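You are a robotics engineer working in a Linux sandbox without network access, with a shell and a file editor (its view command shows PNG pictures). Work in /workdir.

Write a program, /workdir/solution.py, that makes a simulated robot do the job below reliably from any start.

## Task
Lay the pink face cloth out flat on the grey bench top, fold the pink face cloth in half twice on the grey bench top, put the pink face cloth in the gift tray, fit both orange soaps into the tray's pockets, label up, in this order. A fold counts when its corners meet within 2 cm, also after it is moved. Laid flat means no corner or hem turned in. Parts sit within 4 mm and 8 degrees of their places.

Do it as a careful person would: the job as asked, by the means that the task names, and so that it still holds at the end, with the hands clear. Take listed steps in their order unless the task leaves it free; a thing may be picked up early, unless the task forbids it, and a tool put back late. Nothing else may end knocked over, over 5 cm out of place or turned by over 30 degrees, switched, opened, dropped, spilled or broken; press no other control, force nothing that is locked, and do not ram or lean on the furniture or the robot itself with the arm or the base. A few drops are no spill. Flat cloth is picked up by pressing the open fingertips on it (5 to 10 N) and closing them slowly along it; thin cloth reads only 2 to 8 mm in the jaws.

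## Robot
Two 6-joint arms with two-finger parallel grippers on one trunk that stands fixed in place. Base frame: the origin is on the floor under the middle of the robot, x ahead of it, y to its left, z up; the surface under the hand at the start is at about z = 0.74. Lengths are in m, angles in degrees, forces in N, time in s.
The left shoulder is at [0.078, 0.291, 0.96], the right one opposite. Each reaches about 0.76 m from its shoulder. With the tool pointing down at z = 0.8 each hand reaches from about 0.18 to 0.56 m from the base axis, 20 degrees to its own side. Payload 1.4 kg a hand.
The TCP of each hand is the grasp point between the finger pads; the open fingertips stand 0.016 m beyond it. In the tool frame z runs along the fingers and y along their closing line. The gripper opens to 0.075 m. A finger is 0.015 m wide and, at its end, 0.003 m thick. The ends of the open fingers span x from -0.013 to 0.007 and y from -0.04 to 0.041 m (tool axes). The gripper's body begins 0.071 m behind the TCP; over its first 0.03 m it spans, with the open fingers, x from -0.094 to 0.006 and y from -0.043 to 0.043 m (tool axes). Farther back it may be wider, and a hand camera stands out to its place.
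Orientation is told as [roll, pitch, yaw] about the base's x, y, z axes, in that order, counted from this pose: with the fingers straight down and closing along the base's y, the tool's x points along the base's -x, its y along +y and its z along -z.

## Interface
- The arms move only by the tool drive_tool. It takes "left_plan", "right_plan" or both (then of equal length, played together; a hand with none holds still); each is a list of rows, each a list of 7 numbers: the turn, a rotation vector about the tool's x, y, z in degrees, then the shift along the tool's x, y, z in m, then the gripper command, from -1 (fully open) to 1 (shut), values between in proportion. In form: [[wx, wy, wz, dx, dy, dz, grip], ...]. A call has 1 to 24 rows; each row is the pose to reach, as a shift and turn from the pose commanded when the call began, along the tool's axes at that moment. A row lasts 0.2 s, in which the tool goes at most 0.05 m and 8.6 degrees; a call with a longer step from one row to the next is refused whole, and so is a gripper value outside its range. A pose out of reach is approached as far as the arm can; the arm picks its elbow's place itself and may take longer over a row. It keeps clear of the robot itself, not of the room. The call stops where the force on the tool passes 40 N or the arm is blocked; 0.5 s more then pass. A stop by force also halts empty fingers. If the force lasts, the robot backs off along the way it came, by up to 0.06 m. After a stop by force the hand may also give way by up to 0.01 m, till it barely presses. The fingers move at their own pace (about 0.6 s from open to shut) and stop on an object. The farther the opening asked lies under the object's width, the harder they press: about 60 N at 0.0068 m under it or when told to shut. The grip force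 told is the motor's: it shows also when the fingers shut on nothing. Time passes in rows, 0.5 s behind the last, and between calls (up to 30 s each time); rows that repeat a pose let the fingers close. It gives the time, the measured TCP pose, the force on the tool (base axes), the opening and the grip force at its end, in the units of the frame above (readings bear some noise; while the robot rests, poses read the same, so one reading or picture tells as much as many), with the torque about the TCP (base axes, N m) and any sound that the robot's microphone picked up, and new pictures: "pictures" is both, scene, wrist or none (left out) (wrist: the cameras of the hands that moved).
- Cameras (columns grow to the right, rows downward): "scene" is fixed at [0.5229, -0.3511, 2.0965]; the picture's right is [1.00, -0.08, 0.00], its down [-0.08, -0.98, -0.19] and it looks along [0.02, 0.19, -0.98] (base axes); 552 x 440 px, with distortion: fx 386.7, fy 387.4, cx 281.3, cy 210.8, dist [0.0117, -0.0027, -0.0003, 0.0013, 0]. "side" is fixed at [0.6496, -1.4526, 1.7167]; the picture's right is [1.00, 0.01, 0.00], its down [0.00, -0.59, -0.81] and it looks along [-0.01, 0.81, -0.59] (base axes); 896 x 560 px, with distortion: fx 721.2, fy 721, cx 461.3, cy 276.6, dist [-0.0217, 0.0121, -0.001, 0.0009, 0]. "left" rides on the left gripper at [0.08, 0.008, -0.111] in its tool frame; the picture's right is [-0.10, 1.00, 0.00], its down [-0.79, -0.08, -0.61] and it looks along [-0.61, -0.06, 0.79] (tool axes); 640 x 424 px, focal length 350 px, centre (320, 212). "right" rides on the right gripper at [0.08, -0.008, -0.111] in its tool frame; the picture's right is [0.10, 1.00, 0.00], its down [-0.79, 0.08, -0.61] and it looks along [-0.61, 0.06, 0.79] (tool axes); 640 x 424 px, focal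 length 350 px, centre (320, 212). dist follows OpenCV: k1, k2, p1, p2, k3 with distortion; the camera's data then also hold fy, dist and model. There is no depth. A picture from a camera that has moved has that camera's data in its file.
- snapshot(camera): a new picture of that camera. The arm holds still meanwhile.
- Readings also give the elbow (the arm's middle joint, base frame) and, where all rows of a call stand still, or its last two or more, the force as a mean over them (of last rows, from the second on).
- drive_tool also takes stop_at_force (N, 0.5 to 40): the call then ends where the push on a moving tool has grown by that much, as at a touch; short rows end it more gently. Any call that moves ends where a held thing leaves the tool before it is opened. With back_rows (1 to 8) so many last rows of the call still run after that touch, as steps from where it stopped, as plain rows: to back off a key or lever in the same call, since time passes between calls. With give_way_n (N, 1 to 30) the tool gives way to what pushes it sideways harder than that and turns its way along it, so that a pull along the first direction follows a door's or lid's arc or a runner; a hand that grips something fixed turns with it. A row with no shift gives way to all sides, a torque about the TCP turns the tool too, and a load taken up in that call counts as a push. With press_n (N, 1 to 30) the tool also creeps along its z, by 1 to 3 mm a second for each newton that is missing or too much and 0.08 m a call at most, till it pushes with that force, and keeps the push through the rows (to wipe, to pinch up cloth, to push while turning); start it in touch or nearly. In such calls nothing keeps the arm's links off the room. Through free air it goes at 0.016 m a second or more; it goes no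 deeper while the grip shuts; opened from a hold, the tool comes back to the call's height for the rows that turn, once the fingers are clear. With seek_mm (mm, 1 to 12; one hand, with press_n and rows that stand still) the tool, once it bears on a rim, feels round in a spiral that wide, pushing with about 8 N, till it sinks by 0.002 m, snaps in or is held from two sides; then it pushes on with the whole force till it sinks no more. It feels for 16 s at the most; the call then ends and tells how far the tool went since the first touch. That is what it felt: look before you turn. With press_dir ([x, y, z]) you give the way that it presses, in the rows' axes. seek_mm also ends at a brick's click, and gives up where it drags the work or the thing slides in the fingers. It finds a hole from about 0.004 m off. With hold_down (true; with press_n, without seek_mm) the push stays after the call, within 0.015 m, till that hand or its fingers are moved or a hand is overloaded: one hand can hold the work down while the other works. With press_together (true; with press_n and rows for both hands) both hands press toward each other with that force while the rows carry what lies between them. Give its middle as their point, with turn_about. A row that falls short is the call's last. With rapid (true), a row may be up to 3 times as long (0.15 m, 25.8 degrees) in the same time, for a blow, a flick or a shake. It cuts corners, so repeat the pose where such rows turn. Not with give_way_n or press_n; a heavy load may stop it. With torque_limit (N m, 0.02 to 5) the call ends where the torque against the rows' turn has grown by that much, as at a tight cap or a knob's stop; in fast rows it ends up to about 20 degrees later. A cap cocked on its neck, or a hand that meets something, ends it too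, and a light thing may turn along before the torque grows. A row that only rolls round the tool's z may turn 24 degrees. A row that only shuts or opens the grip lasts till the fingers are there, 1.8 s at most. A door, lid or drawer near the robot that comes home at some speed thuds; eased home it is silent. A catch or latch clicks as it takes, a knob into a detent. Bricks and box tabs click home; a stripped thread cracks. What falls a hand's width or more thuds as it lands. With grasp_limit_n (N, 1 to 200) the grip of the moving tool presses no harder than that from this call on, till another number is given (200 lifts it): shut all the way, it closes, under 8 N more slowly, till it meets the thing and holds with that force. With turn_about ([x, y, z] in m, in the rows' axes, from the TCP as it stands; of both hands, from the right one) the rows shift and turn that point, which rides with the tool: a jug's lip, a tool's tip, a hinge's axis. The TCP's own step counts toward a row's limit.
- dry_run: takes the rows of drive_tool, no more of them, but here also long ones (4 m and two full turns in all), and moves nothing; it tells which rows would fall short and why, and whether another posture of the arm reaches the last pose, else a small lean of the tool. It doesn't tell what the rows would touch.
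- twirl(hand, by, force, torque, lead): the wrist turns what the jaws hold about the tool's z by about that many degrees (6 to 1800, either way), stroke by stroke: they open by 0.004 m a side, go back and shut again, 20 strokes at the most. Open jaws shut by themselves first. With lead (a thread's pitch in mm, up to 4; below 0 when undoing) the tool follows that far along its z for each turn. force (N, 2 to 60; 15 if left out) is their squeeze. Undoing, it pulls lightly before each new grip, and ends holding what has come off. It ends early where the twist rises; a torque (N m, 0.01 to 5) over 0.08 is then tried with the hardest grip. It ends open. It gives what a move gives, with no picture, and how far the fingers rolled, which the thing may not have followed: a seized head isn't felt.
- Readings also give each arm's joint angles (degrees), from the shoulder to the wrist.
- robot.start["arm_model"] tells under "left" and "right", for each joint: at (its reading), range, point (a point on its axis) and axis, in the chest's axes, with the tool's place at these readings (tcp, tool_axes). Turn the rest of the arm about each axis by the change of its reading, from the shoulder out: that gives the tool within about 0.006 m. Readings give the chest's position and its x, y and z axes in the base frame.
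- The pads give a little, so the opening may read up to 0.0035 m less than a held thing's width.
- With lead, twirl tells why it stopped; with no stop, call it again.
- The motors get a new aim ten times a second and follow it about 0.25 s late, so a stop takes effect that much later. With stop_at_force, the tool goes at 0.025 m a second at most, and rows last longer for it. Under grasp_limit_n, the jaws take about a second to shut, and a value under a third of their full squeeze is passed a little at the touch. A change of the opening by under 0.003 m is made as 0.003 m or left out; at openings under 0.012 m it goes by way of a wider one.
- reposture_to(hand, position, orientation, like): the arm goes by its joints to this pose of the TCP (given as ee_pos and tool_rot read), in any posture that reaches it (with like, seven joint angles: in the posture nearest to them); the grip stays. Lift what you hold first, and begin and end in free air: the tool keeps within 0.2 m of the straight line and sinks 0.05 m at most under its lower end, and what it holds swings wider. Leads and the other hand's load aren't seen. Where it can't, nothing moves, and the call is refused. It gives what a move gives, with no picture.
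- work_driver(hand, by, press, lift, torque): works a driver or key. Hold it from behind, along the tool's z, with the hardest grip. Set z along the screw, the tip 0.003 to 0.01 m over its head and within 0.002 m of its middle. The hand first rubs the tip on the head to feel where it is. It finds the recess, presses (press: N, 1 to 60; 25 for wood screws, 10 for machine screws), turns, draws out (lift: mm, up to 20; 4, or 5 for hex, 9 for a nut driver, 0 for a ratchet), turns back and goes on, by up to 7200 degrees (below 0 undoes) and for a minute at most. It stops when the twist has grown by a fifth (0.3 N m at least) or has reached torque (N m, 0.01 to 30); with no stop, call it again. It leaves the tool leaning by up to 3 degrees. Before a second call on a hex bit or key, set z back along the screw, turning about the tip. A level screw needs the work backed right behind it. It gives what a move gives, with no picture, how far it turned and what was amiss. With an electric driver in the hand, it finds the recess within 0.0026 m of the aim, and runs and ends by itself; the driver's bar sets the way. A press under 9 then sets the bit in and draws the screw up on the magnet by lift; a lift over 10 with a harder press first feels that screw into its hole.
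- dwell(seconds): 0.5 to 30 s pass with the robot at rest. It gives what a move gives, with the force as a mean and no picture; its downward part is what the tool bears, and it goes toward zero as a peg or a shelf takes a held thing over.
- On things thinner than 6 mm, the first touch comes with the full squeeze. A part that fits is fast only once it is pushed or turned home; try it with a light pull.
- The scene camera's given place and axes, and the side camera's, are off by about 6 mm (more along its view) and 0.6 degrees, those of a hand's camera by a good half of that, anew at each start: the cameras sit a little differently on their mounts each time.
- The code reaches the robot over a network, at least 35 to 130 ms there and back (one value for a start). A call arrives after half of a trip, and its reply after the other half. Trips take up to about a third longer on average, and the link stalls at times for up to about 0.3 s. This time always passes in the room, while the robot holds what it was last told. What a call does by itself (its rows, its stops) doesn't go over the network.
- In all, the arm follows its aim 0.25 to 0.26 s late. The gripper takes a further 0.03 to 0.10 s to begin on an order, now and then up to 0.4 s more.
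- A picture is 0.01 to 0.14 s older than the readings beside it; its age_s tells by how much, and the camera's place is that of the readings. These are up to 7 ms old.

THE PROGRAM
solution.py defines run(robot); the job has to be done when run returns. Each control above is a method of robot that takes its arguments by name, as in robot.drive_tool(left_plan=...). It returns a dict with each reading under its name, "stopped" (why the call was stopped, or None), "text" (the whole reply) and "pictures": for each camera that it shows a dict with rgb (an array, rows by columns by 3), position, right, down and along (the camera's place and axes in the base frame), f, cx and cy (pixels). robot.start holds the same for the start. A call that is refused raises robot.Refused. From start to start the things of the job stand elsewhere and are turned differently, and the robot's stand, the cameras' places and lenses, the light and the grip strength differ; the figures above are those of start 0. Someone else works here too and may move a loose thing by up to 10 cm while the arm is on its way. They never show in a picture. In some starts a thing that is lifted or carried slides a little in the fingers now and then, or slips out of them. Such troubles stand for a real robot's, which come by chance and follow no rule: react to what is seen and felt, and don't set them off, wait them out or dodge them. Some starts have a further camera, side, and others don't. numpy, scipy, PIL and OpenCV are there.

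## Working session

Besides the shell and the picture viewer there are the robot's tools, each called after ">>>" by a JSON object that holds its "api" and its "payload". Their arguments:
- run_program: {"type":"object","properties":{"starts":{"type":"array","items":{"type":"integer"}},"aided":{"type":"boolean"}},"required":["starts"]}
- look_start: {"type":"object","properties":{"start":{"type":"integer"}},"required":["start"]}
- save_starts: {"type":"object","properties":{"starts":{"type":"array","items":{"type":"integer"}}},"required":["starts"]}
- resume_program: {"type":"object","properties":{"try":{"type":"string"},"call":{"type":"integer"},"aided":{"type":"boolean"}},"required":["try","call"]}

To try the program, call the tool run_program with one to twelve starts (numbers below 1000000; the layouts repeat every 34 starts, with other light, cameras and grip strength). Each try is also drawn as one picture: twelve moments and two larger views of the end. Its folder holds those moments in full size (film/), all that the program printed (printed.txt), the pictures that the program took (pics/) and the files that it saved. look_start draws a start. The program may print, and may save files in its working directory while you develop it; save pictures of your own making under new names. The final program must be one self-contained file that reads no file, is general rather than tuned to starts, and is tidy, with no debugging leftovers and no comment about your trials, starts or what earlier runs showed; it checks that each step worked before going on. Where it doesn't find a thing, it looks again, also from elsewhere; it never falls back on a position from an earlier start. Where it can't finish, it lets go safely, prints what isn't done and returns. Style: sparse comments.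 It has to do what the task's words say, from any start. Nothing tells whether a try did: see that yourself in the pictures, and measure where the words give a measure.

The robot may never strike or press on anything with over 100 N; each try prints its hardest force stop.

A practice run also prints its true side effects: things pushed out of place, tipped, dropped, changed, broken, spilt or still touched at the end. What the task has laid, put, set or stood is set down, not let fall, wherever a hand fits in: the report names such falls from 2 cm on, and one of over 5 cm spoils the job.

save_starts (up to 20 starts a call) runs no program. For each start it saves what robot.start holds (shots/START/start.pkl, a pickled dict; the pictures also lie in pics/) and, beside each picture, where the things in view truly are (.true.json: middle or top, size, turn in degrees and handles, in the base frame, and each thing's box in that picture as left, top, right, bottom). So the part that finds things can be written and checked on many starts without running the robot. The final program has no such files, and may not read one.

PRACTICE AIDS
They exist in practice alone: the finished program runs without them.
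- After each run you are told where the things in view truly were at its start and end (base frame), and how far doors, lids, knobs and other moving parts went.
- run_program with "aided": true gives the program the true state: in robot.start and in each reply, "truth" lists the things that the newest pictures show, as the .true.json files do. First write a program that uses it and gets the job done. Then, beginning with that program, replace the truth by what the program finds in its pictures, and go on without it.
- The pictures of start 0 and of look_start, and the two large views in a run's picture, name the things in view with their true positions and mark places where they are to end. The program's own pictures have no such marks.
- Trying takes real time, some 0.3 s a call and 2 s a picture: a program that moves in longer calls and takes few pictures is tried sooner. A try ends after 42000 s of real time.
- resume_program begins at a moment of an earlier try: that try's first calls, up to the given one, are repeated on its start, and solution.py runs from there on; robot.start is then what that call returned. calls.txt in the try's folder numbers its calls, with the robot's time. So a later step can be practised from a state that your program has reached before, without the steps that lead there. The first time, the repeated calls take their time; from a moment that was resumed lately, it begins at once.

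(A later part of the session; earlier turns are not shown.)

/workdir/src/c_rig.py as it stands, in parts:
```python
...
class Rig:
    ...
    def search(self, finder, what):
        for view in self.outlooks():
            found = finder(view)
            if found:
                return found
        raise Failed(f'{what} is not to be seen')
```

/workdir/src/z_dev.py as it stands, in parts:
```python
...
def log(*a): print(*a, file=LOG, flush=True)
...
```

>>> {"api": "run_program", "payload": {"starts": [272,273,274,275,276,277,278,279,280,282,283,284], "aided": true}}

```text
start 272: the program ran to its end; ended at 506 s after 333 calls; force stops 0; side effects: none; picture: runs/096_start272/film.png
truly, at the start (base frame, m): pink face cloth middle [0.621, 0.231, 0.757], its own corners [[0.614, 0.257, 0.742], [0.493, 0.219, 0.745], [0.547, 0.137, 0.75], [0.703, 0.165, 0.743]], 41% lying open; grey bench top top [0.595, -0.13, 0.74], turned -90.0 degrees; gift tray top [0.549, -0.199, 0.745], turned 151.0 degrees; wooden gift tray middle [0.521, -0.184, 0.756], turned 151.0 degrees; lemongrass guest soap middle [0.281, -0.236, 0.754], turned -98.0 degrees; lemongrass guest soap middle [0.269, -0.313, 0.754], turned -98.0 degrees; white soap tray middle [0.275, -0.274, 0.744], turned -98.0 degrees
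truly, at the end (base frame, m): pink face cloth middle [0.464, 0.199, 0.745], its own corners [[0.347, 0.081, 0.743], [0.319, 0.301, 0.747], [0.562, 0.355, 0.744], [0.573, 0.1, 0.748]], 85% lying open; grey bench top top [0.595, -0.13, 0.74], turned -90.0 degrees; gift tray top [0.549, -0.199, 0.745], turned 151.0 degrees; wooden gift tray middle [0.521, -0.184, 0.756], turned 151.0 degrees; lemongrass guest soap middle [0.281, -0.236, 0.754], turned -98.0 degrees; lemongrass guest soap middle [0.269, -0.313, 0.754], turned -98.0 degrees; white soap tray middle [0.275, -0.274, 0.744], turned -98.0 degrees
The corners may not meet: folding again.

start 273: the program ran to its end; ended at 502 s after 345 calls; force stops 0; side effects: none; picture: runs/096_start273/film.png
truly, at the start (base frame, m): pink face cloth middle [0.524, 0.221, 0.757], its own corners [[0.512, 0.242, 0.743], [0.402, 0.179, 0.75], [0.48, 0.116, 0.748], [0.617, 0.178, 0.743]], 40% lying open; grey bench top top [0.545, -0.18, 0.74], turned -90.0 degrees; gift tray top [0.403, -0.285, 0.745], turned -84.0 degrees; wooden gift tray middle [0.406, -0.315, 0.756], turned -84.0 degrees; lemongrass guest soap middle [0.24, -0.281, 0.754], turned -90.0 degrees; lemongrass guest soap middle [0.24, -0.359, 0.754], turned -90.0 degrees; white soap tray middle [0.24, -0.32, 0.744], turned -90.0 degrees
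truly, at the end (base frame, m): pink face cloth middle [0.442, 0.235, 0.752], its own corners [[0.598, 0.238, 0.744], [0.442, 0.125, 0.744], [0.366, 0.293, 0.743], [0.392, 0.276, 0.746]], 51% lying open; grey bench top top [0.545, -0.18, 0.74], turned -90.0 degrees; gift tray top [0.403, -0.285, 0.745], turned -84.0 degrees; wooden gift tray middle [0.406, -0.315, 0.756], turned -84.0 degrees; lemongrass guest soap middle [0.24, -0.281, 0.754], turned -90.0 degrees; lemongrass guest soap middle [0.24, -0.359, 0.754], turned -90.0 degrees; white soap tray middle [0.24, -0.32, 0.744], turned -90.0 degrees
The corners may not meet: folding again.

start 274: the program ran to its end; ended at 503 s after 308 calls; force stops 0; side effects: none; picture: runs/096_start274/film.png
truly, at the start (base frame, m): pink face cloth middle [0.692, 0.328, 0.758], its own corners [[0.685, 0.354, 0.743], [0.561, 0.329, 0.745], [0.607, 0.318, 0.764], [0.762, 0.249, 0.743]], 36% lying open; grey bench top top [0.595, -0.13, 0.74], turned -90.0 degrees; gift tray top [0.57, -0.204, 0.745], turned 169.0 degrees; wooden gift tray middle [0.54, -0.198, 0.756], turned 169.0 degrees; lemongrass guest soap middle [0.282, -0.236, 0.754], turned -97.0 degrees; lemongrass guest soap middle [0.273, -0.313, 0.754], turned -97.0 degrees; white soap tray middle [0.277, -0.274, 0.744], turned -97.0 degrees
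truly, at the end (base frame, m): pink face cloth middle [0.409, 0.214, 0.749], its own corners [[0.512, 0.375, 0.749], [0.325, 0.213, 0.743], [0.42, 0.111, 0.789], [0.274, 0.261, 0.745]], 55% lying open; grey bench top top [0.595, -0.13, 0.74], turned -90.0 degrees; gift tray top [0.57, -0.204, 0.745], turned 169.0 degrees; wooden gift tray middle [0.54, -0.198, 0.756], turned 169.0 degrees; lemongrass guest soap middle [0.282, -0.236, 0.754], turned -97.0 degrees; lemongrass guest soap middle [0.273, -0.313, 0.754], turned -97.0 degrees; white soap tray middle [0.277, -0.274, 0.744], turned -97.0 degrees
The corners may not meet: folding again.

start 275: the program ran to its end; ended at 517 s after 349 calls; force stops 0; side effects: none; picture: runs/096_start275/film.png
truly, at the start (base frame, m): pink face cloth middle [0.609, 0.21, 0.757], its own corners [[0.583, 0.229, 0.743], [0.484, 0.196, 0.745], [0.522, 0.184, 0.76], [0.68, 0.133, 0.744]], 36% lying open; grey bench top top [0.545, -0.18, 0.74], turned -90.0 degrees; gift tray top [0.497, -0.19, 0.745], turned -136.0 degrees; wooden gift tray middle [0.475, -0.211, 0.756], turned -136.0 degrees; lemongrass guest soap middle [0.236, -0.256, 0.754], turned -84.0 degrees; lemongrass guest soap middle [0.244, -0.333, 0.754], turned -84.0 degrees; white soap tray middle [0.24, -0.295, 0.744], turned -84.0 degrees
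truly, at the end (base frame, m): pink face cloth middle [0.372, 0.203, 0.749], its own corners [[0.311, 0.027, 0.743], [0.368, 0.195, 0.776], [0.514, 0.306, 0.743], [0.26, 0.276, 0.743]], 56% lying open; grey bench top top [0.545, -0.18, 0.74], turned -90.0 degrees; gift tray top [0.496, -0.191, 0.745], turned -136.0 degrees; wooden gift tray middle [0.474, -0.213, 0.756], turned -136.0 degrees; lemongrass guest soap middle [0.236, -0.256, 0.754], turned -84.0 degrees; lemongrass guest soap middle [0.244, -0.333, 0.754], turned -84.0 degrees; white soap tray middle [0.24, -0.295, 0.744], turned -84.0 degrees
The corners may not meet: folding again.

start 276: the program ran to its end; ended at 515 s after 323 calls; force stops 0; side effects: none; picture: runs/096_start276/film.png
truly, at the start (base frame, m): pink face cloth middle [0.625, 0.208, 0.755], its own corners [[0.624, 0.241, 0.742], [0.502, 0.246, 0.746], [0.527, 0.112, 0.743], [0.686, 0.118, 0.743]], 48% lying open; grey bench top top [0.545, -0.18, 0.74], turned -90.0 degrees; gift tray top [0.438, -0.208, 0.745], turned -79.0 degrees; wooden gift tray middle [0.444, -0.238, 0.756], turned -79.0 degrees; lemongrass guest soap middle [0.237, -0.267, 0.754], turned -87.0 degrees; lemongrass guest soap middle [0.24, -0.345, 0.754], turned -87.0 degrees; white soap tray middle [0.239, -0.306, 0.744], turned -87.0 degrees
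truly, at the end (base frame, m): pink face cloth middle [0.413, 0.083, 0.753], its own corners [[0.235, 0.099, 0.752], [0.373, 0.146, 0.743], [0.545, 0.1, 0.744], [0.397, 0.104, 0.742]], 43% lying open; grey bench top top [0.545, -0.18, 0.74], turned -90.0 degrees; gift tray top [0.438, -0.208, 0.745], turned -79.0 degrees; wooden gift tray middle [0.444, -0.238, 0.756], turned -79.0 degrees; lemongrass guest soap middle [0.237, -0.267, 0.754], turned -87.0 degrees; lemongrass guest soap middle [0.24, -0.345, 0.754], turned -87.0 degrees; white soap tray middle [0.239, -0.306, 0.744], turned -87.0 degrees
The corners may not meet: folding again.

start 277: the program ran to its end; ended at 534 s after 338 calls; force stops 0; side effects: none; picture: runs/096_start277/film.png
truly, at the start (base frame, m): pink face cloth middle [0.594, 0.408, 0.757], its own corners [[0.585, 0.433, 0.743], [0.467, 0.4, 0.745], [0.505, 0.36, 0.759], [0.668, 0.336, 0.743]], 39% lying open; grey bench top top [0.595, -0.03, 0.74], turned -90.0 degrees; gift tray top [0.557, -0.186, 0.745], turned -109.0 degrees; wooden gift tray middle [0.547, -0.215, 0.756], turned -109.0 degrees; lemongrass guest soap middle [0.296, -0.103, 0.754], turned -91.0 degrees; lemongrass guest soap middle [0.294, -0.181, 0.754], turned -91.0 degrees; white soap tray middle [0.295, -0.142, 0.744], turned -91.0 degrees
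truly, at the end (base frame, m): pink face cloth middle [0.416, 0.171, 0.743], its own corners [[0.562, 0.054, 0.748], [0.302, 0.024, 0.749], [0.271, 0.284, 0.749], [0.531, 0.32, 0.745]], 100% lying open; grey bench top top [0.595, -0.03, 0.74], turned -90.0 degrees; gift tray top [0.557, -0.186, 0.745], turned -109.0 degrees; wooden gift tray middle [0.547, -0.215, 0.756], turned -109.0 degrees; lemongrass guest soap middle [0.296, -0.103, 0.754], turned -91.0 degrees; lemongrass guest soap middle [0.294, -0.181, 0.754], turned -91.0 degrees; white soap tray middle [0.295, -0.142, 0.744], turned -91.0 degrees
The corners may not meet: folding again.

start 278: the program ran to its end; ended at 412 s after 281 calls; force stops 0; side effects: none; picture: runs/096_start278/film.png
truly, at the start (base frame, m): pink face cloth middle [0.563, 0.284, 0.758], its own corners [[0.553, 0.309, 0.742], [0.437, 0.252, 0.745], [0.486, 0.219, 0.762], [0.647, 0.232, 0.743]], 38% lying open; grey bench top top [0.545, -0.18, 0.74], turned -90.0 degrees; gift tray top [0.489, -0.25, 0.745], turned -167.0 degrees; wooden gift tray middle [0.459, -0.257, 0.756], turned -167.0 degrees; lemongrass guest soap middle [0.235, -0.226, 0.754], turned -102.0 degrees; lemongrass guest soap middle [0.219, -0.302, 0.754], turned -102.0 degrees; white soap tray middle [0.227, -0.264, 0.744], turned -102.0 degrees
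truly, at the end (base frame, m): pink face cloth middle [0.414, 0.135, 0.743], its own corners [[0.549, 0.005, 0.746], [0.283, 0.002, 0.744], [0.278, 0.262, 0.743], [0.542, 0.273, 0.746]], 100% lying open; grey bench top top [0.545, -0.18, 0.74], turned -90.0 degrees; gift tray top [0.485, -0.251, 0.745], turned -167.0 degrees; wooden gift tray middle [0.455, -0.258, 0.756], turned -167.0 degrees; lemongrass guest soap middle [0.235, -0.226, 0.754], turned -102.0 degrees; lemongrass guest soap middle [0.219, -0.302, 0.754], turned -102.0 degrees; white soap tray middle [0.227, -0.264, 0.744], turned -102.0 degrees
The corners may not meet: folding again.

start 279: the program ran to its end; ended at 508 s after 351 calls; force stops 0; side effects: none; picture: runs/096_start279/film.png
truly, at the start (base frame, m): pink face cloth middle [0.592, 0.236, 0.757], its own corners [[0.582, 0.262, 0.743], [0.467, 0.206, 0.746], [0.527, 0.141, 0.753], [0.682, 0.185, 0.743]], 40% lying open; grey bench top top [0.545, -0.13, 0.74], turned -90.0 degrees; gift tray top [0.512, -0.282, 0.745], turned -116.0 degrees; wooden gift tray middle [0.499, -0.31, 0.756], turned -116.0 degrees; lemongrass guest soap middle [0.248, -0.222, 0.754], turned -95.0 degrees; lemongrass guest soap middle [0.241, -0.3, 0.754], turned -95.0 degrees; white soap tray middle [0.244, -0.261, 0.744], turned -95.0 degrees
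truly, at the end (base frame, m): pink face cloth middle [0.453, 0.094, 0.754], its own corners [[0.602, 0.115, 0.75], [0.428, 0.128, 0.748], [0.276, 0.08, 0.751], [0.395, 0.164, 0.744]], 39% lying open; grey bench top top [0.545, -0.13, 0.74], turned -90.0 degrees; gift tray top [0.512, -0.282, 0.745], turned -116.0 degrees; wooden gift tray middle [0.499, -0.31, 0.756], turned -116.0 degrees; lemongrass guest soap middle [0.248, -0.222, 0.754], turned -95.0 degrees; lemongrass guest soap middle [0.241, -0.3, 0.754], turned -95.0 degrees; white soap tray middle [0.244, -0.261, 0.744], turned -95.0 degrees
The corners may not meet: folding again.

start 280: the program ran to its end; ended at 533 s after 327 calls; force stops 0; side effects: none; picture: runs/096_start280/film.png
truly, at the start (base frame, m): pink face cloth middle [0.598, 0.228, 0.756], its own corners [[0.598, 0.267, 0.743], [0.469, 0.212, 0.75], [0.531, 0.127, 0.745], [0.693, 0.175, 0.744]], 43% lying open; grey bench top top [0.545, -0.18, 0.74], turned -90.0 degrees; gift tray top [0.481, -0.342, 0.745], turned 159.0 degrees; wooden gift tray middle [0.452, -0.33, 0.756], turned 159.0 degrees; lemongrass guest soap middle [0.235, -0.284, 0.754], turned -98.0 degrees; lemongrass guest soap middle [0.224, -0.362, 0.754], turned -98.0 degrees; white soap tray middle [0.23, -0.323, 0.744], turned -98.0 degrees
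truly, at the end (base frame, m): pink face cloth middle [0.357, 0.128, 0.751], its own corners [[0.479, 0.15, 0.746], [0.443, 0.039, 0.743], [0.432, 0.09, 0.743], [0.272, 0.286, 0.75]], 46% lying open; grey bench top top [0.545, -0.18, 0.74], turned -90.0 degrees; gift tray top [0.481, -0.342, 0.745], turned 159.0 degrees; wooden gift tray middle [0.452, -0.33, 0.756], turned 159.0 degrees; lemongrass guest soap middle [0.235, -0.284, 0.754], turned -98.0 degrees; lemongrass guest soap middle [0.224, -0.362, 0.754], turned -98.0 degrees; white soap tray middle [0.23, -0.323, 0.744], turned -98.0 degrees
The corners may not meet: folding again.

start 282: the program ran to its end; ended at 424 s after 280 calls; force stops 0; side effects: none; picture: runs/096_start282/film.png
truly, at the start (base frame, m): pink face cloth middle [0.613, 0.448, 0.758], its own corners [[0.604, 0.472, 0.743], [0.485, 0.457, 0.745], [0.521, 0.416, 0.761], [0.678, 0.367, 0.743]], 39% lying open; grey bench top top [0.595, -0.03, 0.74], turned -90.0 degrees; gift tray top [0.557, -0.184, 0.745], turned -140.0 degrees; wooden gift tray middle [0.534, -0.204, 0.756], turned -140.0 degrees; lemongrass guest soap middle [0.284, -0.129, 0.754], turned -98.0 degrees; lemongrass guest soap middle [0.274, -0.206, 0.754], turned -98.0 degrees; white soap tray middle [0.279, -0.167, 0.744], turned -98.0 degrees
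truly, at the end (base frame, m): pink face cloth middle [0.438, 0.165, 0.743], its own corners [[0.301, 0.292, 0.744], [0.308, 0.033, 0.745], [0.567, 0.034, 0.751], [0.564, 0.302, 0.743]], 99% lying open; grey bench top top [0.595, -0.03, 0.74], turned -90.0 degrees; gift tray top [0.557, -0.184, 0.745], turned -140.0 degrees; wooden gift tray middle [0.533, -0.204, 0.756], turned -140.0 degrees; lemongrass guest soap middle [0.284, -0.129, 0.754], turned -98.0 degrees; lemongrass guest soap middle [0.274, -0.206, 0.754], turned -98.0 degrees; white soap tray middle [0.279, -0.167, 0.744], turned -98.0 degrees
The corners may not meet: folding again.

start 283: the program ran to its end; ended at 399 s after 264 calls; force stops 0; side effects: none; picture: runs/096_start283/film.png
truly, at the start (base frame, m): pink face cloth middle [0.587, 0.236, 0.757], its own corners [[0.582, 0.262, 0.743], [0.458, 0.246, 0.749], [0.508, 0.158, 0.747], [0.655, 0.157, 0.743]], 40% lying open; grey bench top top [0.595, -0.18, 0.74], turned -90.0 degrees; gift tray top [0.488, -0.293, 0.745], turned -78.0 degrees; wooden gift tray middle [0.495, -0.323, 0.756], turned -78.0 degrees; lemongrass guest soap middle [0.3, -0.281, 0.754], turned -99.0 degrees; lemongrass guest soap middle [0.289, -0.358, 0.754], turned -99.0 degrees; white soap tray middle [0.295, -0.319, 0.744], turned -99.0 degrees
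truly, at the end (base frame, m): pink face cloth middle [0.436, 0.156, 0.743], its own corners [[0.312, 0.017, 0.743], [0.576, 0.031, 0.745], [0.556, 0.299, 0.743], [0.296, 0.273, 0.743]], 100% lying open; grey bench top top [0.595, -0.18, 0.74], turned -90.0 degrees; gift tray top [0.487, -0.293, 0.745], turned -78.0 degrees; wooden gift tray middle [0.493, -0.324, 0.756], turned -78.0 degrees; lemongrass guest soap middle [0.3, -0.281, 0.754], turned -99.0 degrees; lemongrass guest soap middle [0.289, -0.358, 0.754], turned -99.0 degrees; white soap tray middle [0.295, -0.319, 0.744], turned -99.0 degrees
The corners may not meet: folding again.

start 284: the program ran to its end; ended at 531 s after 343 calls; force stops 0; side effects: none; picture: runs/096_start284/film.png
truly, at the start (base frame, m): pink face cloth middle [0.586, 0.335, 0.757], its own corners [[0.568, 0.353, 0.743], [0.461, 0.325, 0.745], [0.501, 0.309, 0.765], [0.659, 0.258, 0.744]], 37% lying open; grey bench top top [0.545, -0.08, 0.74], turned -90.0 degrees; gift tray top [0.424, -0.212, 0.745], turned -77.0 degrees; wooden gift tray middle [0.431, -0.242, 0.756], turned -77.0 degrees; lemongrass guest soap middle [0.242, -0.153, 0.754], turned -98.0 degrees; lemongrass guest soap middle [0.231, -0.231, 0.754], turned -98.0 degrees; white soap tray middle [0.236, -0.192, 0.744], turned -98.0 degrees
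truly, at the end (base frame, m): pink face cloth middle [0.431, 0.161, 0.753], its own corners [[0.609, 0.156, 0.758], [0.366, 0.153, 0.743], [0.266, 0.147, 0.743], [0.366, 0.111, 0.743]], 43% lying open; grey bench top top [0.545, -0.08, 0.74], turned -90.0 degrees; gift tray top [0.424, -0.212, 0.745], turned -77.0 degrees; wooden gift tray middle [0.431, -0.242, 0.756], turned -77.0 degrees; lemongrass guest soap middle [0.242, -0.153, 0.754], turned -98.0 degrees; lemongrass guest soap middle [0.231, -0.231, 0.754], turned -98.0 degrees; white soap tray middle [0.236, -0.192, 0.744], turned -98.0 degrees
The corners may not meet: folding again.
```

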